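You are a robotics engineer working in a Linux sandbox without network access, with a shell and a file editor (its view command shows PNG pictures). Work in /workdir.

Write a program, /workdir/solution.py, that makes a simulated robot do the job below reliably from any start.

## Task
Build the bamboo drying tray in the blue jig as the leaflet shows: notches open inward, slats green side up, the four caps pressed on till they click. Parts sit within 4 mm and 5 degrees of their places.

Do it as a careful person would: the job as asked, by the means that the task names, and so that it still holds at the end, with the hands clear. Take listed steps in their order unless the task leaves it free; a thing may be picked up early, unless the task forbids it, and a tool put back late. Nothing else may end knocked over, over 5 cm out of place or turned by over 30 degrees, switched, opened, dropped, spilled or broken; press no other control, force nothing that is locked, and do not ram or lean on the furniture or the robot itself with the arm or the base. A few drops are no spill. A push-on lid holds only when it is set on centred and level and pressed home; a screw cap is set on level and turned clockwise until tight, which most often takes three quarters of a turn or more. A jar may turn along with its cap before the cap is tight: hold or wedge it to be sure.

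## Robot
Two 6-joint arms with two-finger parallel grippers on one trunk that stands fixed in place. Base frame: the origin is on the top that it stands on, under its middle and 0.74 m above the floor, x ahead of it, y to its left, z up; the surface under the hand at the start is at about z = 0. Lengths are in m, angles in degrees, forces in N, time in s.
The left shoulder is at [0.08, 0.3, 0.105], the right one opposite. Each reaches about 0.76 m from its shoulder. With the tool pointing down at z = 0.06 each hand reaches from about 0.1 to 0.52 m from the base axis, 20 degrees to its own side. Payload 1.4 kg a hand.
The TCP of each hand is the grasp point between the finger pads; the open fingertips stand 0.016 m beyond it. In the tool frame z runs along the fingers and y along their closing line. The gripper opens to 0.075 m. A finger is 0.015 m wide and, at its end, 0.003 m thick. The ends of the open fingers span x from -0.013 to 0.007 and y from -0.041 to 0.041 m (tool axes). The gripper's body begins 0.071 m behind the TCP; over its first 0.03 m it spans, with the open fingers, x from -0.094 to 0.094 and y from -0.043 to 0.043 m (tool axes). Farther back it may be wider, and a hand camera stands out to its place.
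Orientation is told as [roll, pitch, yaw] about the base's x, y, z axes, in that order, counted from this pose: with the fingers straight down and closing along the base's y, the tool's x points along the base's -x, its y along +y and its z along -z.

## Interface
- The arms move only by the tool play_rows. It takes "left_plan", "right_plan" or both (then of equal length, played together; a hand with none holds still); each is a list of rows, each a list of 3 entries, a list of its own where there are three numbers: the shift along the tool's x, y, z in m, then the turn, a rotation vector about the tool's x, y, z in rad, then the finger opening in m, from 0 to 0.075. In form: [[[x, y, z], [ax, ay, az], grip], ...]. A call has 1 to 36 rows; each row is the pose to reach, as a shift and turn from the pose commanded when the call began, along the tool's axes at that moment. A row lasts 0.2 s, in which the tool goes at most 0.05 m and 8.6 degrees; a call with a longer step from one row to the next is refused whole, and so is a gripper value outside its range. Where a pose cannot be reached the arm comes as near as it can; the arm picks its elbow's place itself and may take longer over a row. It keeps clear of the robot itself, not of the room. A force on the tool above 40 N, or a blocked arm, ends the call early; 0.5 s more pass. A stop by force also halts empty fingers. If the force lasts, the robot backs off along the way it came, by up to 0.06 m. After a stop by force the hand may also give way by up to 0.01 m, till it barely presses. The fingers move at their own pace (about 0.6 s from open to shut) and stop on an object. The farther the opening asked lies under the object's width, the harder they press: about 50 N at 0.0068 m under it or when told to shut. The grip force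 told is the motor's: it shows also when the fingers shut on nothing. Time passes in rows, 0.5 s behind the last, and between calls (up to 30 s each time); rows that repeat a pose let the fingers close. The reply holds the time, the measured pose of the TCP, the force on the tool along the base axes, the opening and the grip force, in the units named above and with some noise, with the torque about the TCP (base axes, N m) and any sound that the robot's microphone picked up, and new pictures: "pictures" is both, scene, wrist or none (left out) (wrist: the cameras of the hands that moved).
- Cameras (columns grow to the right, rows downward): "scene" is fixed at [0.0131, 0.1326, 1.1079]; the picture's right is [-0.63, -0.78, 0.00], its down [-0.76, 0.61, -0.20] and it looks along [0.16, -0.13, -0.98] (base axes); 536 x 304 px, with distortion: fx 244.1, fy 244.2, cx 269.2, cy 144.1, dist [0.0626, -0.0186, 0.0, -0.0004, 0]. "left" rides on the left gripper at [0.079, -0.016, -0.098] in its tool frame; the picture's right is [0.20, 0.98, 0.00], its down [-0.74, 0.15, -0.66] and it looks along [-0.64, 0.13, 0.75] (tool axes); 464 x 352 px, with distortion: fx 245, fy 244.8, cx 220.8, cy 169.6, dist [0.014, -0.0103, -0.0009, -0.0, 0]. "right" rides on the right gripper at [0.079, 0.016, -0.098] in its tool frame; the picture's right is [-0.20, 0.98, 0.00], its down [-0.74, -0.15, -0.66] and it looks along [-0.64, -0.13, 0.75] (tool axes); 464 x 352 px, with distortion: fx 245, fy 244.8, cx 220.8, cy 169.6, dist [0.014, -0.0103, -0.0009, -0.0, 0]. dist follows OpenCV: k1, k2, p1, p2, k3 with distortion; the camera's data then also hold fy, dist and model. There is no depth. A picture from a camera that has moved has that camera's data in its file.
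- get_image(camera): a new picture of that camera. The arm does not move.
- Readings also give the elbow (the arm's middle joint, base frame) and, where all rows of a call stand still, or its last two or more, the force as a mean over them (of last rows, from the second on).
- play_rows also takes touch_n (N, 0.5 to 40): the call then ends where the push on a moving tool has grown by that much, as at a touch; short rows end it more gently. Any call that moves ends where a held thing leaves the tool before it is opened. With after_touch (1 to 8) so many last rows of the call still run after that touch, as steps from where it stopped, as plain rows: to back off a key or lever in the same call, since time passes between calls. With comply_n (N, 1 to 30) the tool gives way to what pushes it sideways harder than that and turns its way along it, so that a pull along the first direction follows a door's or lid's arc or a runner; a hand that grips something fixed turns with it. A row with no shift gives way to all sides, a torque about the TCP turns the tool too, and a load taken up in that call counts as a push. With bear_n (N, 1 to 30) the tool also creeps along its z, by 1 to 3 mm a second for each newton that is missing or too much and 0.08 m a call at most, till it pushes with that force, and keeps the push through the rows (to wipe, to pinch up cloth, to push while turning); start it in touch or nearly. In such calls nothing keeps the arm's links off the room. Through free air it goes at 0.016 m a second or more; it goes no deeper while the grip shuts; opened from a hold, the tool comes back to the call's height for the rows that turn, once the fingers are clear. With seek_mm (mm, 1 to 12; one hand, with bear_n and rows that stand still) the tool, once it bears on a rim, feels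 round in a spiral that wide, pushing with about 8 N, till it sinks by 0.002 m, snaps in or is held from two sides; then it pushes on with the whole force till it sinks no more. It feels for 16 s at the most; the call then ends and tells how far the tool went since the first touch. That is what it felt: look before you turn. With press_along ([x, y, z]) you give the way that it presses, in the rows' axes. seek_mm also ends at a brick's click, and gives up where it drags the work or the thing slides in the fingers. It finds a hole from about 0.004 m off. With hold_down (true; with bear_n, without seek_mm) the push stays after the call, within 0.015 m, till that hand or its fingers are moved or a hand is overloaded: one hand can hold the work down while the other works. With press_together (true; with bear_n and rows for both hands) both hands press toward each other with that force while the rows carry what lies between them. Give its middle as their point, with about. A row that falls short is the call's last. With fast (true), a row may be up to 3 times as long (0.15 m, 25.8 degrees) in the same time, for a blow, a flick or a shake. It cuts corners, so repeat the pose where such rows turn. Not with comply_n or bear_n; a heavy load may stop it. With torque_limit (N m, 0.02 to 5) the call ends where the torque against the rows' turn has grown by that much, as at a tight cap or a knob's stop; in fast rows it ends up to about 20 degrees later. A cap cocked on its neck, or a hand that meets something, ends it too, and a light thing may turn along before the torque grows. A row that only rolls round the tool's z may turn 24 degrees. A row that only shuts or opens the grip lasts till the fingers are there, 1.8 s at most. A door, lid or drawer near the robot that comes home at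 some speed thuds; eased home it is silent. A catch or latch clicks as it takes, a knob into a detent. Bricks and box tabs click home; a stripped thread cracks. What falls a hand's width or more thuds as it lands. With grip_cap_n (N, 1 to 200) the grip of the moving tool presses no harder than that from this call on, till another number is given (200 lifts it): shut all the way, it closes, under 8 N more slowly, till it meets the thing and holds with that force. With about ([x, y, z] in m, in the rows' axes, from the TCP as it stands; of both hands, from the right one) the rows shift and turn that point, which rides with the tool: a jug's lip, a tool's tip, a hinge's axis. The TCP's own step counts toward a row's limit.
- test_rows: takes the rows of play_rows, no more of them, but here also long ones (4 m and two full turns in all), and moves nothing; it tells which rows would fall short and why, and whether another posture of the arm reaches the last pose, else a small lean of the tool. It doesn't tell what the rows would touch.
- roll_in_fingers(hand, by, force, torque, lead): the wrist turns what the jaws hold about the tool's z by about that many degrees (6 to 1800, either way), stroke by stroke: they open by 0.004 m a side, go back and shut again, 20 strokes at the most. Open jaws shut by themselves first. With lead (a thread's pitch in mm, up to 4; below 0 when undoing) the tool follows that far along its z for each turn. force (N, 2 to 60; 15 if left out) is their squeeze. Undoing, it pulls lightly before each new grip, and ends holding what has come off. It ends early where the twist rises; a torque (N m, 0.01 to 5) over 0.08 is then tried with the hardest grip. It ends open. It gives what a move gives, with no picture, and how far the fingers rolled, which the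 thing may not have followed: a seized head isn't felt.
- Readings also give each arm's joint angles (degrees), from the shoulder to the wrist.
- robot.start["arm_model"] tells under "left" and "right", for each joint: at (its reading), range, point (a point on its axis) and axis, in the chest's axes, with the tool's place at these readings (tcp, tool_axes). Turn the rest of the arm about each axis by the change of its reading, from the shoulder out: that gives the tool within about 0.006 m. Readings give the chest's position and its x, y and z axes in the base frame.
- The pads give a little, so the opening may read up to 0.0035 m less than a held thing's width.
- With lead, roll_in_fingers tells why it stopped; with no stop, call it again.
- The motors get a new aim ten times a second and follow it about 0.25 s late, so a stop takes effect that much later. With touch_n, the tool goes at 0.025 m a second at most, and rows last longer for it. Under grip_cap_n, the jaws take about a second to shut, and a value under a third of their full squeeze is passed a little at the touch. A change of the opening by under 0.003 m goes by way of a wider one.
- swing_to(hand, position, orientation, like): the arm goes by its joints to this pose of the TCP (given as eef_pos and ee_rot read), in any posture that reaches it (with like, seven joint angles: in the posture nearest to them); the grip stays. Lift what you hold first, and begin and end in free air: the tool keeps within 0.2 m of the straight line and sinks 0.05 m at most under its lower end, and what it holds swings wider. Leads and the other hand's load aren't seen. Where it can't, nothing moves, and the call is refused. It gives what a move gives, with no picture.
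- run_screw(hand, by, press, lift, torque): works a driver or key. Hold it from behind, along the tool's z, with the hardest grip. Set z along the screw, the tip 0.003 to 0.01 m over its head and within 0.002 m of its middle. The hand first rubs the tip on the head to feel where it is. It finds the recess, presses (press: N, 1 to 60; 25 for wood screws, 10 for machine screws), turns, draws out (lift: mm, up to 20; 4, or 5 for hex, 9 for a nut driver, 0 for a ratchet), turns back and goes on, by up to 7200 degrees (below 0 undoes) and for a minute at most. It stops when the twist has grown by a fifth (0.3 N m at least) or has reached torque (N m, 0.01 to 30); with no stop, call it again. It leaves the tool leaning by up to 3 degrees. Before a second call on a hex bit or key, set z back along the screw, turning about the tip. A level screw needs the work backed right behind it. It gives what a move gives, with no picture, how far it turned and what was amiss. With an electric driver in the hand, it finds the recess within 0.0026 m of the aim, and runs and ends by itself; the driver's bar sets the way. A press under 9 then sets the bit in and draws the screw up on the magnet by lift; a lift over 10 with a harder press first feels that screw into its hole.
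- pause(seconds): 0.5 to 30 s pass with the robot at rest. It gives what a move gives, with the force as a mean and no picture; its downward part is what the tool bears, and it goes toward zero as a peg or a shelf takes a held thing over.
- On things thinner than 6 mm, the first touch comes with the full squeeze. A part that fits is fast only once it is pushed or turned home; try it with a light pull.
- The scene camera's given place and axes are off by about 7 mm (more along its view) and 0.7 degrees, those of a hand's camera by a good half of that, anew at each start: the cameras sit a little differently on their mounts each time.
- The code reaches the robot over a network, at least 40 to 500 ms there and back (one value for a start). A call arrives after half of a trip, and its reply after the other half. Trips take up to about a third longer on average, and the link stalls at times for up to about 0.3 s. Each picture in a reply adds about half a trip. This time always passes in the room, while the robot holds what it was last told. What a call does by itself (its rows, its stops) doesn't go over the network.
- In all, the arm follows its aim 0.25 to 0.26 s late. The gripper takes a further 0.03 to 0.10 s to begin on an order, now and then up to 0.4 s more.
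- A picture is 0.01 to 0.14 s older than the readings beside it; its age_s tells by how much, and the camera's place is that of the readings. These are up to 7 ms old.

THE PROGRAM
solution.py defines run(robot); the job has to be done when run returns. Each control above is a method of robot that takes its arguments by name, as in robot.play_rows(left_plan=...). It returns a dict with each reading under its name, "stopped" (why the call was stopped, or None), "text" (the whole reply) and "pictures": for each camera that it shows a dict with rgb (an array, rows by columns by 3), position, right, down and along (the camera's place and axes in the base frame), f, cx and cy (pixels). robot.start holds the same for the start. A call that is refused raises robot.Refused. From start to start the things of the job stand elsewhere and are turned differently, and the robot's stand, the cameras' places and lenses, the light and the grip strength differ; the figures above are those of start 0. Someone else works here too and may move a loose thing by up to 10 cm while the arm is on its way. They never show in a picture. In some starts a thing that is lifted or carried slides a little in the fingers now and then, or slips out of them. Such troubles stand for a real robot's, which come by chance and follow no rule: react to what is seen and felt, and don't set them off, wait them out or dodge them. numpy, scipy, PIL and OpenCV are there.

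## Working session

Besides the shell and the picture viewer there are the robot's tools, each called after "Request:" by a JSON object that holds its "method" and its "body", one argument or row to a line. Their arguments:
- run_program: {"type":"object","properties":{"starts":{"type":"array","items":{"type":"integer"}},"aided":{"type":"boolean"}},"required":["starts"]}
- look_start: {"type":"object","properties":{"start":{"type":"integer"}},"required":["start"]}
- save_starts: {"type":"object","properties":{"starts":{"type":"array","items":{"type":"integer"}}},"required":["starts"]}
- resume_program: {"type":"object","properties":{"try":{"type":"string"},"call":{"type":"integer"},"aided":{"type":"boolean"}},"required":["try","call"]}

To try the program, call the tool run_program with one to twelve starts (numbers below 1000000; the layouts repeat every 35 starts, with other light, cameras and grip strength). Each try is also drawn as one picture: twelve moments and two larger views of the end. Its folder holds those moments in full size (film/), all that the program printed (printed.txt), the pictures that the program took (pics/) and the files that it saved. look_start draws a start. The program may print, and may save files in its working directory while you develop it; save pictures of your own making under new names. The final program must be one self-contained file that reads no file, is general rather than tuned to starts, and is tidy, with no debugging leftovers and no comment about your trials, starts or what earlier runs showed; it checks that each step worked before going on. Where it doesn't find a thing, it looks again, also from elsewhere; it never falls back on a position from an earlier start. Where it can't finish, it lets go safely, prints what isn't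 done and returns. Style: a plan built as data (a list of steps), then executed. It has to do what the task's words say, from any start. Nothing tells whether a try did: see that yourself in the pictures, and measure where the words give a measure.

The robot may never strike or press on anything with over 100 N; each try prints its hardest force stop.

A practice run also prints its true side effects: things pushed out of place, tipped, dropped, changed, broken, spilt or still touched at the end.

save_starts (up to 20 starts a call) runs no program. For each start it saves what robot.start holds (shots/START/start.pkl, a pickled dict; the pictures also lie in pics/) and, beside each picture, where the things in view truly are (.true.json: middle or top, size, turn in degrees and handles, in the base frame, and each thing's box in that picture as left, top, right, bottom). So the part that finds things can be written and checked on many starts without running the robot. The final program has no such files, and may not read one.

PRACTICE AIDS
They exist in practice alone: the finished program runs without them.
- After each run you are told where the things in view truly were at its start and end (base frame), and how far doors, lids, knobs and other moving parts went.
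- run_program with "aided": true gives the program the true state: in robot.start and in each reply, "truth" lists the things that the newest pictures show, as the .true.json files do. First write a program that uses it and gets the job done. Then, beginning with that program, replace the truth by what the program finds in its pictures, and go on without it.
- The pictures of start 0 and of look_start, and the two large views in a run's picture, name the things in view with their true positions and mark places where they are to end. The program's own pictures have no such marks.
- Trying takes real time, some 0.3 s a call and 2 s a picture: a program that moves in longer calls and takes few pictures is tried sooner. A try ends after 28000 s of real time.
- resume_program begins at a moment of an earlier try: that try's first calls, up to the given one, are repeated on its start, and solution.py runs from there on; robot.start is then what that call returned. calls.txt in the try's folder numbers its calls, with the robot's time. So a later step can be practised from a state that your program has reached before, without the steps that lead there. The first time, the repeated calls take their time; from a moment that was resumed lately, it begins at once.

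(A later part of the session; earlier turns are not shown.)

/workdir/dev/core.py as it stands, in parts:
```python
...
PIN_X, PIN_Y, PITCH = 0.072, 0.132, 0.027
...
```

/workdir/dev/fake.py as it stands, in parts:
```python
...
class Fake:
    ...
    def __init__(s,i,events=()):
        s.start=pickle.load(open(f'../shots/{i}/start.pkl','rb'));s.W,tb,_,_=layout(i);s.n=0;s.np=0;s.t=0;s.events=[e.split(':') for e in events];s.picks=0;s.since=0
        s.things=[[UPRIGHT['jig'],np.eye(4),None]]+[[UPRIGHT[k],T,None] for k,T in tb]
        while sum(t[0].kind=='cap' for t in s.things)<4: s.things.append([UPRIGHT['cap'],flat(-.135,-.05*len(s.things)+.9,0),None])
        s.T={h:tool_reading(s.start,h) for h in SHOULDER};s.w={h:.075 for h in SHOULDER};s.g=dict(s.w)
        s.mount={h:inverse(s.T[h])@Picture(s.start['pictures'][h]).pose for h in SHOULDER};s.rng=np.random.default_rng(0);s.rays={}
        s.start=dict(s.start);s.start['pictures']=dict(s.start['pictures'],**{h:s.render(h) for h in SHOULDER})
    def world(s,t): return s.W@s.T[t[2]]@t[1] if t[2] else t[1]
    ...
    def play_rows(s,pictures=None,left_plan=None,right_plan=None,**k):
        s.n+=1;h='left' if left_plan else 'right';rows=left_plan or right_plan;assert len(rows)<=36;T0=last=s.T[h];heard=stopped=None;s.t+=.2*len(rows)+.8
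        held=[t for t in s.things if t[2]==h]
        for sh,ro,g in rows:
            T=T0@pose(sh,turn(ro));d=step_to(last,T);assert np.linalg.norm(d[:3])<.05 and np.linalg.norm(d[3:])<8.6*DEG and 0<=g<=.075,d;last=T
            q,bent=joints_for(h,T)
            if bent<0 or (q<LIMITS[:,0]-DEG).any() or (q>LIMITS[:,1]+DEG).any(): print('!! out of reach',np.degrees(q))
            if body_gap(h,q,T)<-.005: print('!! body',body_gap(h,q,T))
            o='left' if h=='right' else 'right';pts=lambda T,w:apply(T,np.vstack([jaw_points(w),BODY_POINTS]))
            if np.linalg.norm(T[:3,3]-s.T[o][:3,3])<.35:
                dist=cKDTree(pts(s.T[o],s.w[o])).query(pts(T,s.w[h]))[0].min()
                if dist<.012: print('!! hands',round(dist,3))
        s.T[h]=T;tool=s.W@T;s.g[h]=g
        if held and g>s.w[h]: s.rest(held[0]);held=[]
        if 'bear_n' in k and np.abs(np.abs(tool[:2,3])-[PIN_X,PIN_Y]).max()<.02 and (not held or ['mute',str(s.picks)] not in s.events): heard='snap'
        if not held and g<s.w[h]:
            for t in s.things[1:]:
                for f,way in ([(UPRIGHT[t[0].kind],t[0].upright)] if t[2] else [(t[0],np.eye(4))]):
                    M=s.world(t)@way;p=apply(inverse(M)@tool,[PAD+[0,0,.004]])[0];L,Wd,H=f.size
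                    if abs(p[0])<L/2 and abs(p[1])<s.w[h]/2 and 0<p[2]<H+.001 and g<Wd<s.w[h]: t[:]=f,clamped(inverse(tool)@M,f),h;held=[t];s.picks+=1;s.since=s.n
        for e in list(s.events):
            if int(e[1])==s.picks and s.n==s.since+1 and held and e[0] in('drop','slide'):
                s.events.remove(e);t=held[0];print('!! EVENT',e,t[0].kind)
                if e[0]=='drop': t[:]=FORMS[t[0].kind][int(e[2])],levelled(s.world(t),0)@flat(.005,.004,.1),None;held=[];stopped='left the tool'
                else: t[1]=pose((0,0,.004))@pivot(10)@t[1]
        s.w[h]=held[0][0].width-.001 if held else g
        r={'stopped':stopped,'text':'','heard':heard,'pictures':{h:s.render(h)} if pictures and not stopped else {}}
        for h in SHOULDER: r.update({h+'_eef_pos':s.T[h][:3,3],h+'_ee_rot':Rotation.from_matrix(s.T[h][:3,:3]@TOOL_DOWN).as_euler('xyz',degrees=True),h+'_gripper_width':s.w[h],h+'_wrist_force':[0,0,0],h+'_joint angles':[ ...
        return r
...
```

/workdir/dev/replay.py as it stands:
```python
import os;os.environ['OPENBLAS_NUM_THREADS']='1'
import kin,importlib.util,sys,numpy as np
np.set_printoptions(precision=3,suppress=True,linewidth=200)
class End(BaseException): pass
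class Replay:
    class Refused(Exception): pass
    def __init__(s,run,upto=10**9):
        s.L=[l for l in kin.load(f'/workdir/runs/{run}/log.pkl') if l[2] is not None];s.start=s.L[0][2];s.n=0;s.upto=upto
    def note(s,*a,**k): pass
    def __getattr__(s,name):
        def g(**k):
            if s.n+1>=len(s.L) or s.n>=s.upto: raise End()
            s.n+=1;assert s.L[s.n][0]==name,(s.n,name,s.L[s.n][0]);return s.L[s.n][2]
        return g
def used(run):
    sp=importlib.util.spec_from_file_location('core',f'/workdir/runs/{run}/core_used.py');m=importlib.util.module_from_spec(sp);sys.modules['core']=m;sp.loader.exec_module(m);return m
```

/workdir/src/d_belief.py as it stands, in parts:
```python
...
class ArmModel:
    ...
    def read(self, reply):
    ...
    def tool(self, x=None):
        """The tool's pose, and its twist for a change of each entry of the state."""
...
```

```bash
cd /workdir; cat src/g_hand.py src/h_eyes.py
```

```text
# ---------------------------------------------------------------- moving an arm

TRAVEL_HEIGHT = 0.088
PARKED = np.array([0, -25, 105, 75, 0, 0]) * DEG
# Shaking the joints by about their friction's dead band lets them come to rest on their aim.
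SHAKE = np.array([0.5, 0.8, -0.5, 0.8, 0.8, 0.8]) * DEG


class Trouble(Exception):
    """A step went wrong in a way that another attempt may mend."""


class Hand:
    def __init__(self, robot, belief, side, foreign):
        self.robot, self.belief, self.side, self.arm, self.foreign = robot, belief, side, belief.arms[side], foreign
        self.aim = self.sent = self.arm.q
        self.bias, self.grip, self.reply, self.parked, self.clicked = np.zeros(6), OPEN, robot.start, False, False

    @property
    def tool(self):
        return self.arm.tool()[0]

    @property
    def load(self):
        return next((part for part in self.belief.parts if part.holder is self.arm), None)

    @property
    def foot(self):
        return apply(self.arm.base_pose(), [SHOULDER[self.side]])[0] * [1, 1, 0]

    def play(self, path, picture=False, **options):
        """Sends joint aims, one a row, with rows put in between where a step is long.  Tells what cut it short."""
        aims = [self.sent]
        for q in np.array(path) + self.bias:
            step = step_to(forward(self.side, aims[-1])[0], forward(self.side, q)[0])
            angle = max(np.linalg.norm(step[3:]), np.abs(q - aims[-1]).max())
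            aims += list(np.linspace(aims[-1], q, int(max(np.linalg.norm(step[:3]) / 0.035, angle / (7 * DEG))) + 2)[1:])
        self.parked, self.aim = False, path[-1]
        for first in range(1, len(aims), 36):
            origin, chunk = inverse(forward(self.side, self.sent)[0]), aims[first:first + 36]
            steps = [step_to(np.eye(4), origin @ forward(self.side, q)[0]) for q in chunk]
            rows = [[step[:3].tolist(), step[3:].tolist(), float(self.grip)] for step in steps]
            extra = {"pictures": "wrist"} if picture and first + 36 >= len(aims) else {}
            self.hear(self.robot.play_rows(**{self.side + "_plan": rows}, **extra, **options))
            self.sent, stop = chunk[-1], self.reply["stopped"] or "out of reach" in self.reply["text"] and "out of reach"
            if stop or options:
                log("   STOP", stop, self.reply["text"].split("time_s")[0], self.reply["text"].split("chest axes")[-1])
                self.stay()
            if stop:
                return stop
        return None

    def hear(self, reply):
        self.reply = reply
        self.clicked |= any(sound in str(reply.get("heard")) for sound in ("snap", "click"))
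        for arm in self.belief.arms.values():
            arm.read(reply)

    def stay(self):
        """Makes the pose where the arm stands the commanded one, as after a stop that is not known."""
        self.aim = self.sent = self.arm.q
        reading = [self.reply[f"{self.side}_{name}"] for name in ("eef_pos", "ee_rot", "joint angles")]
        with suppress(self.robot.Refused):
            self.hear(self.robot.swing_to(hand=self.side, position=reading[0], orientation=reading[1], like=reading[2]))

    def go(self, path, picture=False):
        stop = self.play(path, picture)
        if stop:
            raise Trouble(f"the {self.side} arm was stopped: {stop}")

    def set_grip(self, opening, picture=False):
        self.grip = float(np.clip(opening, 0, OPEN))
        self.go([self.aim] * 4, picture)

    def outline(self):
        """Points on the fingers, the hand and its load."""
        points = [jaw_points(self.grip)[::5], BODY_CORNERS]
        if self.load:
            points.append(apply(self.load.own_pose(), self.load.form.underside()))
        return np.vstack(points)

    def scrape(self, poses):
        """How far the load, with the tool in these poses, reaches into the room round the trunk and the shoulders."""
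        if not self.load:
            return np.zeros(len(poses))
        points = apply(inverse(self.arm.base_pose()) @ poses @ self.load.own_pose(), self.load.form.underside())
        gaps = np.linalg.norm(points[..., None, :2] - [foot[:2] for _, foot in FEET], axis=-1)
        return np.maximum(0.1 - gaps.min((1, 2)), 0)

    def within_reach(self, T, wary=False):
        """Joint angles for this pose, shifted toward the shoulder or else away as far as the arm or things about ask."""
        inward, shifts = (self.foot - T[:3, 3]) * [1, 1, 0], np.r_[0:30, -1:-31:-1] * 0.005
        tries = np.tile(T, (len(shifts), 1, 1))
        tries[:, :3, 3] += shifts[:, None] * inward / np.linalg.norm(inward)
        room = np.minimum(self.arm.joints(tries)[1], DEG)
        if wary:
            scrape = self.scrape(tries)
            room -= risk(self.foreign, tries, self.outline()) + np.maximum(scrape, scrape[0] * (shifts > 0))
        q = self.arm.joints(tries[np.argmax(room >= room.max() - 0.1 * DEG)])[0]
        return np.clip(q, LIMITS[:, 0] + DEG / 2, LIMITS[:, 1] - DEG / 2)

    def line(self, A, B, pace=0.012):
        step = step_to(A, B)
        count = int(max(np.linalg.norm(step[:3]), 0.15 * np.linalg.norm(step[3:])) / pace) + 1
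        return [self.within_reach(nudged(A, step * (i + 1) / count)) for i in range(count)]

    def aloft(self, T):
        """The pose raised till the fingers and their load pass over all parts."""
        return raised(T, max(0, TRAVEL_HEIGHT - apply(T, self.outline())[:, 2].min()))

    def arc(self, A, B):
        """A path round the arm's foot along which a level load stays level."""
        foot = self.foot

        def polar(T):
            x, y, z = T[:3, 3] - foot
            ahead = -T[:3, 0] @ [1, 1j, 0]
            heading = np.arctan2(y, x) + np.angle(ahead / (x + 1j * y))
            return np.array([np.arctan2(y, x), np.hypot(x, y), z, heading]), turn(-heading * UP) @ T[:3, :3]

        (a, axes_a), (b, axes_b) = polar(A), polar(B)
        tilt = step_to(pose(axes=axes_a), pose(axes=axes_b))[3:]
        count = int(np.abs(np.r_[(b - a) * [12, 35, 35, 9], tilt * 9]).max()) + 1
        path = []
        for share in np.arange(1, count + 1) / count:
            swing, radius, z, heading = a + share * (b - a)
            position = foot + [radius * np.cos(swing), radius * np.sin(swing), z]
            T = pose(position, turn(heading * UP) @ turn(share * tilt) @ axes_a)
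            path.append(self.within_reach(self.aloft(T), wary=True))
        return path

    def travel(self, T, picture=False):
        """Up, across and down to this pose; it ends at rest."""
        here = self.arm.tool_at(self.aim)
        up = self.line(here, self.aloft(here))
        across = self.arc(self.arm.tool_at(up[-1]), self.arm.tool_at(self.within_reach(self.aloft(T))))
        over = self.line(self.arm.tool_at(across[-1]), self.aloft(T))
        down = self.line(self.arm.tool_at(over[-1]), T)
        self.go(up + up[-1:] + across + over + down + down[-1:] * 2, picture)

    def glide(self, T, picture=False, pace=0.008):
        path = self.line(self.arm.tool_at(self.aim), T, pace)
        self.go(path + path[-1:] * 2, picture)

    def settle(self, *poses, picture=False, pace=0.006, shake=1.0):
        """Goes through poses nearby with shaking joints, so that it keeps to the line and comes to rest on the last."""
        path = []
        for A, B in zip([self.arm.tool_at(self.aim), *poses], poses):
            path += path[-1:] * 3 + self.line(A, B, pace)
        widths = np.r_[np.full(len(path), 0.55), np.linspace(shake, 0, int(14 * shake) + 1)]
        path += path[-1:] * (len(widths) - len(path))
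        self.go([q + SHAKE * width * (-1) ** (len(path) - i) for i, (q, width) in enumerate(zip(path, widths))], picture)
        log("   settle", np.round((self.arm.q - self.aim) / DEG, 2), np.round(step_to(poses[-1], self.tool)[:3] / MM, 1))
        if shake == 1:
            self.bias = np.clip(self.bias + 0.5 * np.clip(self.aim - self.arm.q, -DEG, DEG), -DEG, DEG)

    def withdraw(self):
        """Opens the jaws and draws them straight back."""
        self.set_grip(max(self.grip, self.arm.opening + 0.02))
        self.glide(self.tool @ pose((0, 0, -0.07)))

    def park(self):
        if not self.parked:
            self.travel(self.arm.tool_at(PARKED))
            self.parked = True


# ---------------------------------------------------------------- looking

SEEN = 0.42
# Where the robot is taken to stand till the jig is found.
STAND = flat(-0.3, 0.1, 0)
VIEWS = np.array([flat(0, 0, swing * DEG) @ flat(radius, 0, roll * DEG, z) @ tilted(tilt * DEG)
                  for swing, radius, roll, (tilt, z) in
                  product(range(-96, 97, 8), np.arange(0.18, 0.55, 0.06), range(-105, 106, 35),
                          ((0, 0.11), (15, 0.17), (20, 0.11), (28, 0.22)))])


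@dataclass
class Shot:
    hand: Hand
    reply: dict
    picture: Picture
    clear: np.ndarray

    def sharpness(self, points):
        return sharpness(self.picture, self.clear, self.picture.pose, points)[0]


class Eyes:
    """Finds the jig and the parts, and keeps their poses up to date."""

    def __init__(self, robot):
        self.robot, self.belief = robot, Belief(robot.start, STAND)
        self.foreign, self.bare = np.zeros(CELLS, np.float32), np.zeros(CELLS, np.uint8)
        self.hands = {side: Hand(robot, self.belief, side, self.foreign) for side in SHOULDER}
        self.lenses, self.clear, self.chance = {}, {}, np.random.default_rng(0)
        # Where lost parts may lie, and where parts were looked for in vain: forms with poses.
        self.hints, self.ghosts = [], []
        self.first_sight = past_robot(self.scene(robot.start), self.belief.arms.values())

    def use(self, side):
        for other in self.hands.values():
            if other.side != side:
                other.park()
        return self.hands[side]

    def picture(self, hand):
        pictures = hand.reply.get("pictures") or {}
        if hand.side not in pictures:
            pictures = self.robot.get_image(camera=hand.side)["pictures"]
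        return Picture(pictures[hand.side])

    def look(self, hand, part, guesses, enough=SEEN):
        """Corrects the state from the hand's picture if it shows the part near one of these poses.

        Each guess is a pose, its doubt, and by how much better it must fit than the first.
        """
        picture, number, fits = self.picture(hand), self.belief.parts.index(part), []

        def attempt(T, doubt, handicap):
            with self.belief.supposing():
                part.anchor = T
                part.loosen(doubt)
                self.belief.state.loosen(hand.arm.play, spread([0.3 * DEG * (handicap > 0)] * 6))
                fit = self.belief.fit(hand.arm, picture)
                offset = picture.offset(number, part.form) if part.kind != "cap" else 0
                shifted = part.own_pose(fit.mean) @ pose((offset, 0, 0)), doubt + spread([MM] * 3, [0] * 3), handicap
            fits.append((fit.score(part) - handicap, fit, T, abs(offset) > 2.5 * MM and shifted))
            log("    try", round(fit.score(part), 2), "offset", round(offset / MM), "shows %.2f" % picture.shows(number))
            return fit.score(part)

        for guess in guesses:
            if attempt(*guess) > 0.65 + 2 * guess[2]:
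                break
        shifted = max(fits, key=lambda row: row[0])[3]
        if shifted:
            attempt(*shifted)
        _, fit, T, _ = max(fits, key=lambda row: row[0])
        log("   look %.2f" % fit.overall, [round(float(row[1].score(part)), 2) for row in fits], "took", [row[1] for row in fits].index(fit), fit.scores.get(part, (0, 0))[1])
        if max(fit.overall, fit.score(part) - 0.12) < SEEN or fit.score(part) < enough:
            return False
        part.anchor = T
        self.belief.accept(fit)
        return True

    def spot(self, hand, part, size):
        """Whether the picture shows a part that lies free about where it is thought to."""
        return self.look(hand, part, [(part.pose, part.form.doubt_at(part.pose, each), handicap)
                                      for each, handicap in ((size, 0), (size, 0.04), (9 * MM, 0.1))])

    def has_shifted(self, hand, part):
        """Whether a small part looks otherwise in the fingers than it did when it was taken."""
        picture = self.picture(hand)
        picture.pose = hand.arm.camera(self.belief.state.mean)[0]
        middle = picture.pixels(picture.local(apply(part.pose, [0.65 * part.form.height * UP])))[0]
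        return picture.moved_since(part.as_taken, middle)

    def tell_ends(self, hand, part):
        """Turns a part round in the belief, if its two ends differ and the picture fits that better."""
        if len(part.form.likes) == 1:
            picture, scores = self.picture(hand), []
            for T in (part.pose, part.pose @ HALF_TURN):
                with self.belief.supposing():
                    part.put(T, part.form.doubt_at(T, 2 * MM))
                    scores.append(self.belief.fit(hand.arm, picture).score(part))
            log("   ends", np.round(scores, 2))
            if scores[1] > scores[0] + 0.04:
                part.put(T, part.form.doubt_at(T, 2 * MM))

    def calibrate(self):
        """Learns from the fingers how each camera sits, and draws the arms back."""
        for side, hand in self.hands.items():
            if side not in self.clear:
                self.belief.accept(self.belief.fit(hand.arm, self.picture(hand), fingers=True))
                hand.grip = 0.0
                inward = hand.aim + [-np.sign(SHOULDER[side][1]) * 8 * DEG, -4 * DEG, 0, 0, 0, 0]
                hand.go([inward, PARKED, PARKED, PARKED], picture=True)
                hand.parked = True
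                picture = self.lenses[side] = self.picture(hand)
                picture.pose = hand.arm.camera(self.belief.state.mean)[0]
                self.clear[side] = past_fingers(picture, hand.arm.bodies(hand.tool))

    def scene(self, reply):
        picture = Picture(reply["pictures"]["scene"])
        picture.pose = self.belief.arms["right"].base_pose() @ picture.pose
        return picture

    def scene_chart(self):
        """The table as the scene camera shows it; what the parked arms hide is filled in from its first picture."""
        for hand in self.hands.values():
            hand.park()
        picture, chart = self.scene(self.robot.get_image(camera="scene")), Chart()
        chart.add(picture, past_robot(picture, self.belief.arms.values()))
        chart.add(self.scene(self.robot.start), self.first_sight)
        return chart

    def hand_chart(self):
        self.foreign[:] = self.scene_chart().foreign()
        return self.chart(self.tour(self.table_points((0, 0), 0.4), 8, 0.2))

    def chart(self, shots, level=0.0):
        chart = Chart(level)
        for shot in shots:
            with self.belief.recalling(shot.hand.arm, shot.reply):
                shot.picture.pose = shot.hand.arm.camera(self.belief.state.mean)[0]
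            chart.add(shot.picture, shot.clear)
        return chart

    def viewpoints(self, points, sides=SHOULDER):
        """All safe poses to look from, with their cameras' places and how sharply each shows these points."""
        room, views, cameras, sharp = Room(self.belief), [], [], []
        for side in sides:
            hand = self.hands[side]
            tools = hand.arm.base_pose() @ pose(SHOULDER[side] * [1, 1, 0]) @ VIEWS
            tools = tools[(hand.arm.joints(tools)[1] > 2 * DEG) & (room.gap(tools, BODY_POINTS) > 0.03)
                          & (risk(self.foreign, tools) == 0)]
            camera = tools @ inverse(hand.tool) @ hand.arm.camera(self.belief.state.mean)[0]
            views += [(side, T) for T in tools]
            cameras.append(camera[:, :3, 3])
            sharp += [sharpness(self.lenses[side], self.clear[side], some, points)[0].astype(np.float32)
                      for some in np.array_split(camera, 30)]
        return views, np.vstack(cameras), np.vstack(sharp)

    def best_views(self, views, worth, count):
        """The worthiest views, unlike each other."""
        tools = np.array([T for _, T in views])
        for _ in range(count):
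            side, T = views[worth.argmax()]
            worth = worth * (1 - 0.8 * np.exp(-(((tools - T)[:, :3] * [1, 1, 1, 10]) ** 2).sum((1, 2))))
            yield side, T

    def shoot(self, side, T):
        hand = self.use(side)
        here = hand.arm.tool_at(hand.aim)
        if hand.grip > 0 and hand.aloft(here)[2, 3] > here[2, 3] + 5 * MM:
            hand.glide(hand.aloft(here))
        hand.grip = 0.0
        hand.travel(T, picture=True)
        picture = self.picture(hand)
        picture.pose = hand.arm.camera(self.belief.state.mean)[0]
        return Shot(hand, hand.reply, picture, self.clear[side] & past_robot(picture, self.belief.arms.values(), hand.arm))

    def learn(self, shot, part=None, enough=0.55):
        """Corrects the state from a shot, if that fits well enough."""
        with self.belief.recalling(shot.hand.arm, shot.reply):
            fit = self.belief.fit(shot.hand.arm, shot.picture)
            if fit.score(part) > enough:
                self.belief.accept(fit)
        return fit

    def find_jig(self, charting):
        """Sets the frame on the jig, roughly from a chart that is made thus, and then exactly from each hand."""
        for arm in self.belief.arms.values():
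            arm.anchor = STAND
        found = [T for T in charting().find(UPRIGHT["jig"])
                 if all(np.linalg.norm(T[:3, 3] - hand.foot) < 0.76 and T[0, 3] > hand.foot[0] for hand in self.hands.values())]
        if not found:
            raise Trouble("the jig is not to be seen")
        # The jig looks the same both ways round; take the way that faces ahead.
        frame = found[0] if found[0][0, 0] > 0 else found[0] @ HALF_TURN
        for arm in self.belief.arms.values():
            arm.anchor = inverse(frame) @ arm.anchor
        self.foreign[:] = self.scene_chart().foreign()
        shots = []
        for side in self.hands:
            views, _, sharp = self.viewpoints(UPRIGHT["jig"].shape.samples[::40, :3], [side])
            tries = (self.shoot(*view) for view in self.best_views(views, np.minimum(sharp, 0.5).sum(1), 7))
            good = list(islice((shot for shot in tries if self.learn(shot).overall > 0.55), 3))
            if len(good) < 2:
                raise Trouble(f"the {side} camera does not find the jig")
            shots += good
        return shots

    def in_play(self, points):
        """Whether a part could lie at these points."""
        reach = np.min([np.linalg.norm(points - hand.foot, axis=-1) for hand in self.hands.values()], 0)
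        ahead = points[..., 0] > self.hands["left"].foot[0] - 0.1
        return (reach < 0.76) & ahead & (np.abs(points[..., 1]) < 0.47) & (self.foreign[cells_of(points)] == 0)

    def table_points(self, centre, radius):
        points = GRID[::12, ::12].reshape(-1, 3)
        return points[self.in_play(points) & (np.linalg.norm(points[:, :2] - centre, axis=1) < radius)]

    def tour(self, points, count, enough, shots=()):
        """Takes so many more shots, chosen to show all these points sharply, and each from several sides."""
        views, _, sharp = self.viewpoints(points)
        sharp = np.clip(sharp - 0.2, 0, enough) * self.chance.uniform(0.85, 1, (len(views), 1)).astype(np.float32)
        seen, tools, chosen = np.zeros(len(points), np.float32), np.array([T for _, T in views]), []
        for shot in shots:
            seen = np.maximum(seen, np.clip(shot.sharpness(points) - 0.2, 0, enough))
        fresh = np.ones(len(views))
        for _ in range(count):
            best = ((np.maximum(sharp - seen, 0) + 0.03 * sharp).sum(1) * fresh).argmax()
            chosen.append(views[best])
            seen = np.maximum(seen, sharp[best])
            fresh *= 1 - 0.8 * np.exp(-(((tools - tools[best])[:, :3] * [1, 1, 1, 8]) ** 2).sum((1, 2)))
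        chosen.sort(key=lambda view: (self.hands[view[0]].parked, view[0], self.hands[view[0]].arm.joints(view[1])[0][0]))
        shots = list(shots)
        for view in chosen:
            shots.append(self.shoot(*view))
            self.learn(shots[-1])
        return shots

    def survey(self, centre=(0, 0), radius=1.0, shots=(), untouched=False):
        """Looks over the table round a point and finds the parts that are missing; untouched ones lie upright on it."""
        shots = self.tour(self.table_points(centre, radius), round(4 + 12 * radius), 0.3 if radius > 0.3 else 0.6, shots)
        charts = [self.chart(shots, level) for level in ([0] if untouched else [0, 0.022, 0.044])]
        for kinds in (("slat", "rail", "batten", "strip"), ("cap",)):
            forms = [form for kind in kinds if self.belief.missing(kind) for form in FORMS[kind]
                     if not (untouched and form.tipped)]
            guesses = [guess for form, chart in product(forms, charts) for guess in self.guesses(form, chart, centre, radius)]
            self.identify(guesses + [hint for hint in self.hints if hint[0] in forms], shots)
        for shot in shots:
            self.learn(shot, enough=0.5)
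        self.bare[:] = np.where(charts[0].sharp > 0.2, charts[0].bare(), self.bare)
        return charts[0]

    def guesses(self, form, chart, centre, radius):
        """The poses, on the table or on what stands there, in which a chart may show a part of this form."""
        room = Room(self.belief)
        places = [T for T in chart.find(form, self.belief.parts, centre, radius) if self.in_play(T[:3, 3])]
        places = places[:len(self.belief.missing(form.kind)) + 4]
        places += [T for T in (room.resting(form, T) for T in places) if T[2, 3] > MM]
        return [(form, T @ way) for T in places if abs(T[2, 3] + form.height - CHART_HEIGHT - chart.level) < 0.014
                for way in ([np.eye(4), HALF_TURN] if len(form.likes) == 1 else [np.eye(4)])]

    def identify(self, guesses, shots):
        """Tries these forms and poses against the pictures, and keeps what fits best."""
        trials = []
        for form, T in guesses:
            rating, T = self.trial(self.belief.missing(form.kind)[0], form, T, shots)
            in_vain = sum(0.08 * (ghost.kind == form.kind) + 0.04 * (ghost is form)
                          for ghost, there in self.ghosts if np.linalg.norm((T - there)[:3, 3]) < 0.01)
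            trials.append((rating - in_vain - 0.03 * form.tipped - 0.03 * (T[2, 3] > MM), form, T))
        for rating, form, T in sorted(trials, key=lambda trial: -trial[0]):
            core = form.underside(-4 * MM, -4 * MM) * [0.8, 1, 1] + (min(form.height, 0.016) - 3 * MM) * UP
            log("  trial", form.kind, FORMS[form.kind].index(form), round(rating, 2), T[:3, 3].round(3), round(yaw_of(T) / DEG), len(self.belief.missing(form.kind)))
            if rating > SEEN and self.belief.missing(form.kind) and Room(self.belief, feet=()).clearance(T[None], core)[0] > 0:
                self.belief.missing(form.kind)[0].put(T, form.doubt_at(T, 3 * MM), form=form)
                log("  FOUND")

    def trial(self, part, form, T, shots):
        """How well the part, put about here, fits the pictures that show the place best; and where it then lies."""
        points, ratings = apply(T, form.underside()), [(0, 4)]
        with self.belief.supposing():
            part.put(T, form.doubt_at(T, 6 * MM), form=form)
            for shot in sorted(shots, key=lambda shot: -np.sqrt(shot.sharpness(points)).sum())[:3]:
                score, count = self.learn(shot, part, SEEN).scores.get(part, (0, 0))
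                if count:
                    share = shot.picture.shows(self.belief.parts.index(part))
                    ratings.append((score * min(share / 0.7, 1) + 0.2 * (share - 1), count))
                if count > 40 and max(ratings)[0] < 0.1:
                    break
                part.loosen(form.lying(1.5 * MM))
            T = part.pose
        rating, count = np.array(ratings).T
        return np.average(rating, weights=count), T

    def search(self):
        """Looks for the parts that were lost from sight, in ever wider circles round where they may be."""
        while self.hints:
            form, T = self.hints[0]
            sought = self.belief.missing(form.kind)
            for radius in (0.17, 0.3, 1.0):
                if self.belief.missing(form.kind) and len(self.table_points(T[:2, 3], radius)):
                    self.survey(T[:2, 3], radius)
            self.hints = [hint for hint in self.hints if hint[0].kind != form.kind]
            for part in sought:
                if part.kind == "cap" and part in self.belief.parts:
                    self.scrutinise(part)

    def scrutinise(self, part):
        """Looks at a small part from close by and from several sides, to tell on which face it lies."""
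        T = part.pose
        shots = self.tour(apply(T, part.form.corners()), 4, 1.5)
        guesses = [(form, T @ flat(0, 0, yaw * DEG)) for form in FORMS[part.kind] for yaw in range(0, 360, 360 if form.round else 45)]
        part.forget()
        self.identify(guesses, shots)

    def side_views(self, hand, part):
        """Poses from which this hand's camera sees the part from its side, where a raised end shows."""
        points = apply(part.pose, part.form.ends + part.form.height * UP)
        views, cameras, sharp = self.viewpoints(np.vstack([points, points.mean(0) + 0.02 * UP]), [hand.side])
        rays = points[None] - cameras[:, None]
        oblique = np.abs(rays @ part.pose[:3, 1]) / np.linalg.norm(rays, axis=2)
        way = np.linalg.norm((np.array([T for _, T in views]) - hand.tool)[:, :3] * [1, 1, 1, 4], axis=(1, 2))
        worth = (sharp.min(1) + 0.05 * sharp.mean(1)) * (0.1 + np.minimum(oblique, 0.55).min(1)) / (4 + way)
        return self.best_views(views, worth, 2)
```

```bash
cd /workdir; python3 - <<'E'
s=open('dev/fake.py').read()
s=s.replace("""        if 'bear_n' in k and np.abs(np.abs(tool[:2,3])-[PIN_X,PIN_Y]).max()<.02 and (not held or ['mute',str(s.picks)] not in s.events): heard='snap'
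""","""        if held and held[0][0].kind=='cap':
            P=s.world(held[0])[:3,3];cl=[i for i,t in enumerate(s.things) if t is held[0]][0]%2
            if np.abs(np.abs(P[:2])-[PIN_X,PIN_Y]).max()<.004 and ['mute',str(s.picks)] not in s.events and cl==int((P[0]>0)^(P[1]>0 and s.flip)):
                if 'bear_n' in k or (low<.054 and s.rng.random()<.5): heard='snap'
""")
s=s.replace("held=[t for t in s.things if t[2]==h]\n","held=[t for t in s.things if t[2]==h];low=1\n",1)
s=s.replace("last=T\n","last=T\n            if held: low=min(low,(s.W@T@held[0][1])[2,3])\n",1)
s=s.replace("s.picks=0;s.since=0","s.picks=0;s.since=0;s.flip=i%2")
open('dev/fake.py','w').write(s)
E
cd dev; (python3 fake.py 2 > ../tmp/f2.txt 2>&1 &) ; python3 fake.py 5 drop:3:1 slide:8 drop:17:1 mute:20 > ../tmp/f5.txt 2>&1; sleep 5; for f in ../tmp/f2.txt ../tmp/f5.txt; do grep -v -E "settle|  try |   look|in hand|  miss|trial" $f | tail -70 | cut -c1-190; done
```

```text
255 16 83 |   down -2.5 [[-0.0, -0.1, -2.5], [-0.1, -0.1, -2.6]]
257 16 84 |   result True [[-0.0, -0.0, 0.0], [-0.0, -0.0, -0.0]]
259 16 84 |   result True [[-0.0, 0.0, -0.0], [-0.1, 0.0, -0.0]]
264 16 85 |   check 0.88 [[0.1, 0.0, -0.1], [-0.1, 0.0, 0.1]]
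264 16 86 |   check 0.92 [[0.0, 0.1, -0.0], [-0.1, 0.1, -0.0]]
264 16 87 | fit the cap at x = +0.072, y = -0.132 of the jig: fit right cost 0.0 form 0 tilt 10 at -0.001 opening 0.031 from [ 0.18  -0.106 -0.   ]
268 16 87 |   at grasp [ 0.  0.  0.  0. -0.  0.]
269 17 87 |   width 0.016999999999999998
270 17 88 |    patch 0.99 0.99 (np.int64(14), np.int64(6))
271 17 88 |    patch 0.99 0.99 (np.int64(14), np.int64(6))
271 17 88 |   steady (np.float64(0.6), array([0.069, 0.09 , 0.071]), 20)
274 17 89 |    patch 0.99 0.99 (np.int64(14), np.int64(6))
275 17 89 |    patch 0.99 0.99 (np.int64(14), np.int64(6))
275 17 89 |   down 3 [[-0.0, -0.0, 3.0], [-0.0, -0.0, 3.0]]
276 17 89 |    patch 0.99 0.99 (np.int64(14), np.int64(6))
276 17 89 |   down 3 [[-0.0, -0.0, 3.0], [-0.0, -0.0, 3.0]]
276 17 89 |   gentle False safe True
277 17 89 |    STOP False  
278 17 89 |   bear 8 [-0. -0.  3.] lean [-0. -0.] [  71.  -132.3   77.9] False
279 17 89 |    patch 0.99 0.99 (np.int64(14), np.int64(6))
280 17 89 |    STOP False  
281 17 89 |   bear 14 [0. 0. 3.] lean [-0.  0.] [  71.  -132.3   77.9] False
282 17 89 |    patch 0.99 0.99 (np.int64(14), np.int64(6))
283 17 89 |    patch 0.99 0.99 (np.int64(14), np.int64(6))
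284 17 90 |   next pin fit the cap at x = -0.072, y = -0.132 of the jig 0.003210874250559929
285 17 90 |    patch 0.88 0.88 (np.int64(14), np.int64(6))
285 17 91 |   steady (np.float64(0.7), array([-0.075,  0.09 ,  0.071]), 20)
288 17 91 |    patch 0.88 0.88 (np.int64(14), np.int64(6))
289 17 91 |    patch 0.88 0.88 (np.int64(14), np.int64(6))
289 17 91 |   down 3 [[0.0, -0.0, 3.0], [0.0, -0.0, 3.0]]
290 17 91 |    patch 0.88 0.88 (np.int64(14), np.int64(6))
290 17 91 |   down 3 [[0.0, 0.0, 3.0], [0.0, 0.0, 3.0]]
290 17 91 |   gentle True safe True
293 17 93 | fit the cap at x = +0.072, y = -0.132 of the jig: fit right cost 0.0 form 0 tilt 10 at -0.001 opening 0.031 from [ 0.172 -0.206 -0.   ]
296 17 93 |   at grasp [-0. -0. -0. -0.  0.  0.]
297 18 93 |   width 0.016999999999999998
298 18 94 |    patch 0.99 0.99 (np.int64(14), np.int64(6))
299 18 94 |    patch 0.99 0.99 (np.int64(14), np.int64(6))
299 18 94 |   steady (np.float64(0.6), array([0.069, 0.09 , 0.071]), 20)
302 18 94 |    patch 0.99 0.99 (np.int64(14), np.int64(6))
303 18 95 |    patch 0.99 0.99 (np.int64(14), np.int64(6))
303 18 95 |   down 3 [[-0.0, -0.0, 3.0], [-0.0, -0.0, 3.0]]
304 18 95 |    patch 0.99 0.99 (np.int64(14), np.int64(6))
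304 18 95 |   down 3 [[0.0, 0.0, 3.0], [0.0, 0.0, 3.0]]
304 18 95 |   gentle True safe True
307 18 96 | fit the cap at x = +0.072, y = +0.132 of the jig: fit right cost 1.8 form 0 tilt 28 at -0.002 opening 0.031 from [ 0.258 -0.266 -0.   ]
310 18 96 |   at grasp [-0. -0. -0. -0.  0. -0.]
311 19 96 |   width 0.016999999999999998
312 19 96 |    patch 0.99 0.99 (np.int64(14), np.int64(6))
313 19 97 |    patch 0.99 0.99 (np.int64(14), np.int64(6))
313 19 97 |   steady None
314 19 97 |    patch 0.99 0.99 (np.int64(14), np.int64(6))
315 19 97 |    patch 0.99 0.99 (np.int64(14), np.int64(6))
315 19 97 |   down 3 [[0.0, 0.0, 3.0], [0.0, 0.0, 3.0]]
316 19 97 |    patch 0.99 0.99 (np.int64(14), np.int64(6))
316 19 97 |   down 3 [[-0.0, 0.0, 3.0], [-0.0, 0.0, 3.0]]
316 19 97 |   gentle True safe True
318 19 98 | fit the cap at x = -0.072, y = +0.132 of the jig: fit right cost 1.8 form 0 tilt 28 at -0.004 opening 0.031 from [ 0.253 -0.078 -0.   ]
321 19 99 |   at grasp [-0. -0. -0. -0.  0.  0.]
322 20 99 |   width 0.016999999999999998
323 20 99 |    patch 0.99 0.99 (np.int64(14), np.int64(6))
324 20 99 |    patch 0.99 0.99 (np.int64(14), np.int64(6))
324 20 99 |   steady None
325 20 99 |    patch 0.99 0.99 (np.int64(14), np.int64(6))
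326 20 99 |    patch 0.99 0.99 (np.int64(14), np.int64(6))
326 20 100 |   down 3 [[-0.0, 0.0, 3.0], [-0.0, 0.0, 3.0]]
327 20 100 |    patch 0.99 0.99 (np.int64(14), np.int64(6))
327 20 100 |   down 3 [[-0.0, -0.0, 3.0], [-0.0, -0.0, 3.0]]
327 20 100 |   gentle True safe True
calls 330 pics 216 simtime 1357.9999999999989 cpu 99.92529320716858
364 24 142 |   result True [[-0.0, 0.1, 0.0], [-0.1, 0.1, 0.0]]
368 24 143 |   check 0.92 [[0.2, 0.1, -0.1], [-0.2, 0.1, -0.1]]
368 24 144 |   check 0.92 [[0.2, -0.0, 0.0], [0.1, -0.0, -0.1]]
368 24 145 | fit the cap at x = +0.072, y = -0.132 of the jig: fit right cost 0.0 form 0 tilt 10 at -0.001 opening 0.031 from [ 0.154 -0.136 -0.   ]
372 24 146 |   at grasp [-0. -0. -0. -0.  0.  0.]
373 25 146 |   width 0.016999999999999998
374 25 146 |    patch 0.99 0.99 (np.int64(14), np.int64(6))
375 25 146 |    patch 0.99 0.99 (np.int64(14), np.int64(6))
375 25 146 |   steady (np.float64(0.6), array([0.069, 0.09 , 0.071]), 20)
378 25 147 |    patch 0.99 0.99 (np.int64(14), np.int64(6))
379 25 147 |    patch 0.99 0.99 (np.int64(14), np.int64(6))
379 25 147 |   down 3 [[0.0, 0.0, 3.0], [0.0, 0.0, 3.0]]
380 25 147 |    patch 0.99 0.99 (np.int64(14), np.int64(6))
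380 25 147 |   down 3 [[0.0, 0.0, 3.0], [0.0, 0.0, 3.0]]
380 25 147 |   gentle False safe True
381 25 147 |    STOP False  
382 25 147 |   bear 8 [0. 0. 3.] lean [-0. -0.] [  71.  -132.4   78. ] False
383 25 147 |    patch 0.99 0.99 (np.int64(14), np.int64(6))
384 25 147 |    STOP False  
385 25 147 |   bear 14 [0. 0. 3.] lean [-0. -0.] [  71.  -132.4   78. ] False
386 25 148 |    patch 0.99 0.99 (np.int64(14), np.int64(6))
387 25 148 |    patch 0.99 0.99 (np.int64(14), np.int64(6))
388 25 148 |   next pin fit the cap at x = -0.072, y = -0.132 of the jig 0.4884057461281014
389 25 148 |    patch 0.92 0.92 (np.int64(14), np.int64(6))
389 25 149 |   steady (np.float64(0.6), array([-0.072,  0.093,  0.071]), 20)
392 25 149 |    patch 0.93 0.93 (np.int64(14), np.int64(6))
393 25 149 |    patch 0.93 0.93 (np.int64(14), np.int64(6))
393 25 150 |   down 3 [[0.1, -0.0, 3.0], [0.1, -0.0, 3.0]]
394 25 150 |    patch 0.93 0.93 (np.int64(14), np.int64(6))
394 25 150 |   down 3 [[0.0, 0.0, 3.0], [0.0, 0.0, 3.0]]
394 25 150 |   gentle False safe True
395 25 150 |    STOP False  
396 25 150 |   bear 8 [0. 0. 3.] lean [-0. -0.] [ -73.1 -132.    78. ] True
399 25 151 | fit the cap at x = +0.072, y = -0.132 of the jig: fit right cost 0.3 form 0 tilt 20 at -0.003 opening 0.031 from [ 0.28  -0.196  0.   ]
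402 25 151 |   at grasp [-0. -0. -0. -0.  0. -0.]
403 26 151 |   width 0.016999999999999998
404 26 152 |    patch 0.99 0.99 (np.int64(14), np.int64(6))
405 26 152 |    patch 0.99 0.99 (np.int64(14), np.int64(6))
405 26 152 |   steady (np.float64(0.6), array([0.069, 0.09 , 0.071]), 20)
408 26 152 |    patch 0.99 0.99 (np.int64(14), np.int64(6))
409 26 153 |    patch 0.99 0.99 (np.int64(14), np.int64(6))
409 26 153 |   down 3 [[-0.0, -0.0, 3.0], [-0.0, -0.0, 3.0]]
410 26 153 |    patch 0.99 0.99 (np.int64(14), np.int64(6))
410 26 153 |   down 3 [[-0.0, -0.0, 3.0], [-0.0, -0.0, 3.0]]
410 26 153 |   gentle True safe True
413 26 154 | fit the cap at x = +0.072, y = +0.132 of the jig: fit left cost 0.0 form 0 tilt 10 at -0.001 opening 0.031 from [ 0.181  0.15  -0.   ]
417 26 155 |   at grasp [ 0. -0. -0. -0. -0.  0.]
418 27 155 |   width 0.016999999999999998
419 27 155 |    patch 0.99 0.99 (np.int64(14), np.int64(6))
420 27 155 |    patch 0.99 0.99 (np.int64(14), np.int64(6))
420 27 155 |   steady None
421 27 156 |    patch 0.99 0.99 (np.int64(14), np.int64(6))
422 27 156 |    patch 0.99 0.99 (np.int64(14), np.int64(6))
422 27 156 |   down 3 [[-0.0, 0.0, 3.0], [-0.0, 0.0, 3.0]]
423 27 156 |    patch 0.99 0.99 (np.int64(14), np.int64(6))
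423 27 156 |   down 3 [[-0.0, 0.0, 3.0], [-0.0, 0.0, 3.0]]
423 27 156 |   gentle True safe True
425 27 157 | fit the cap at x = -0.072, y = +0.132 of the jig: fit right cost 0.9 form 0 tilt 10 at -0.001 opening 0.031 from [-0.194 -0.022 -0.   ]
429 27 157 |   at grasp [ 0.  0.  0. -0.  0.  0.]
430 28 157 |   width 0.016999999999999998
431 28 157 |    patch 0.99 0.99 (np.int64(14), np.int64(6))
432 28 158 |    patch 0.99 0.99 (np.int64(14), np.int64(6))
432 28 158 |   steady None
433 28 158 |    patch 0.99 0.99 (np.int64(14), np.int64(6))
434 28 158 |    patch 0.99 0.99 (np.int64(14), np.int64(6))
434 28 158 |   down 3 [[0.0, 0.0, 3.0], [0.0, 0.0, 3.0]]
435 28 159 |    patch 0.99 0.99 (np.int64(14), np.int64(6))
435 28 159 |   down 3 [[0.0, 0.0, 3.0], [0.0, 0.0, 3.0]]
435 28 159 |   gentle True safe True
calls 438 pics 280 simtime 1801.9999999999975 cpu 158.82120537757874
```

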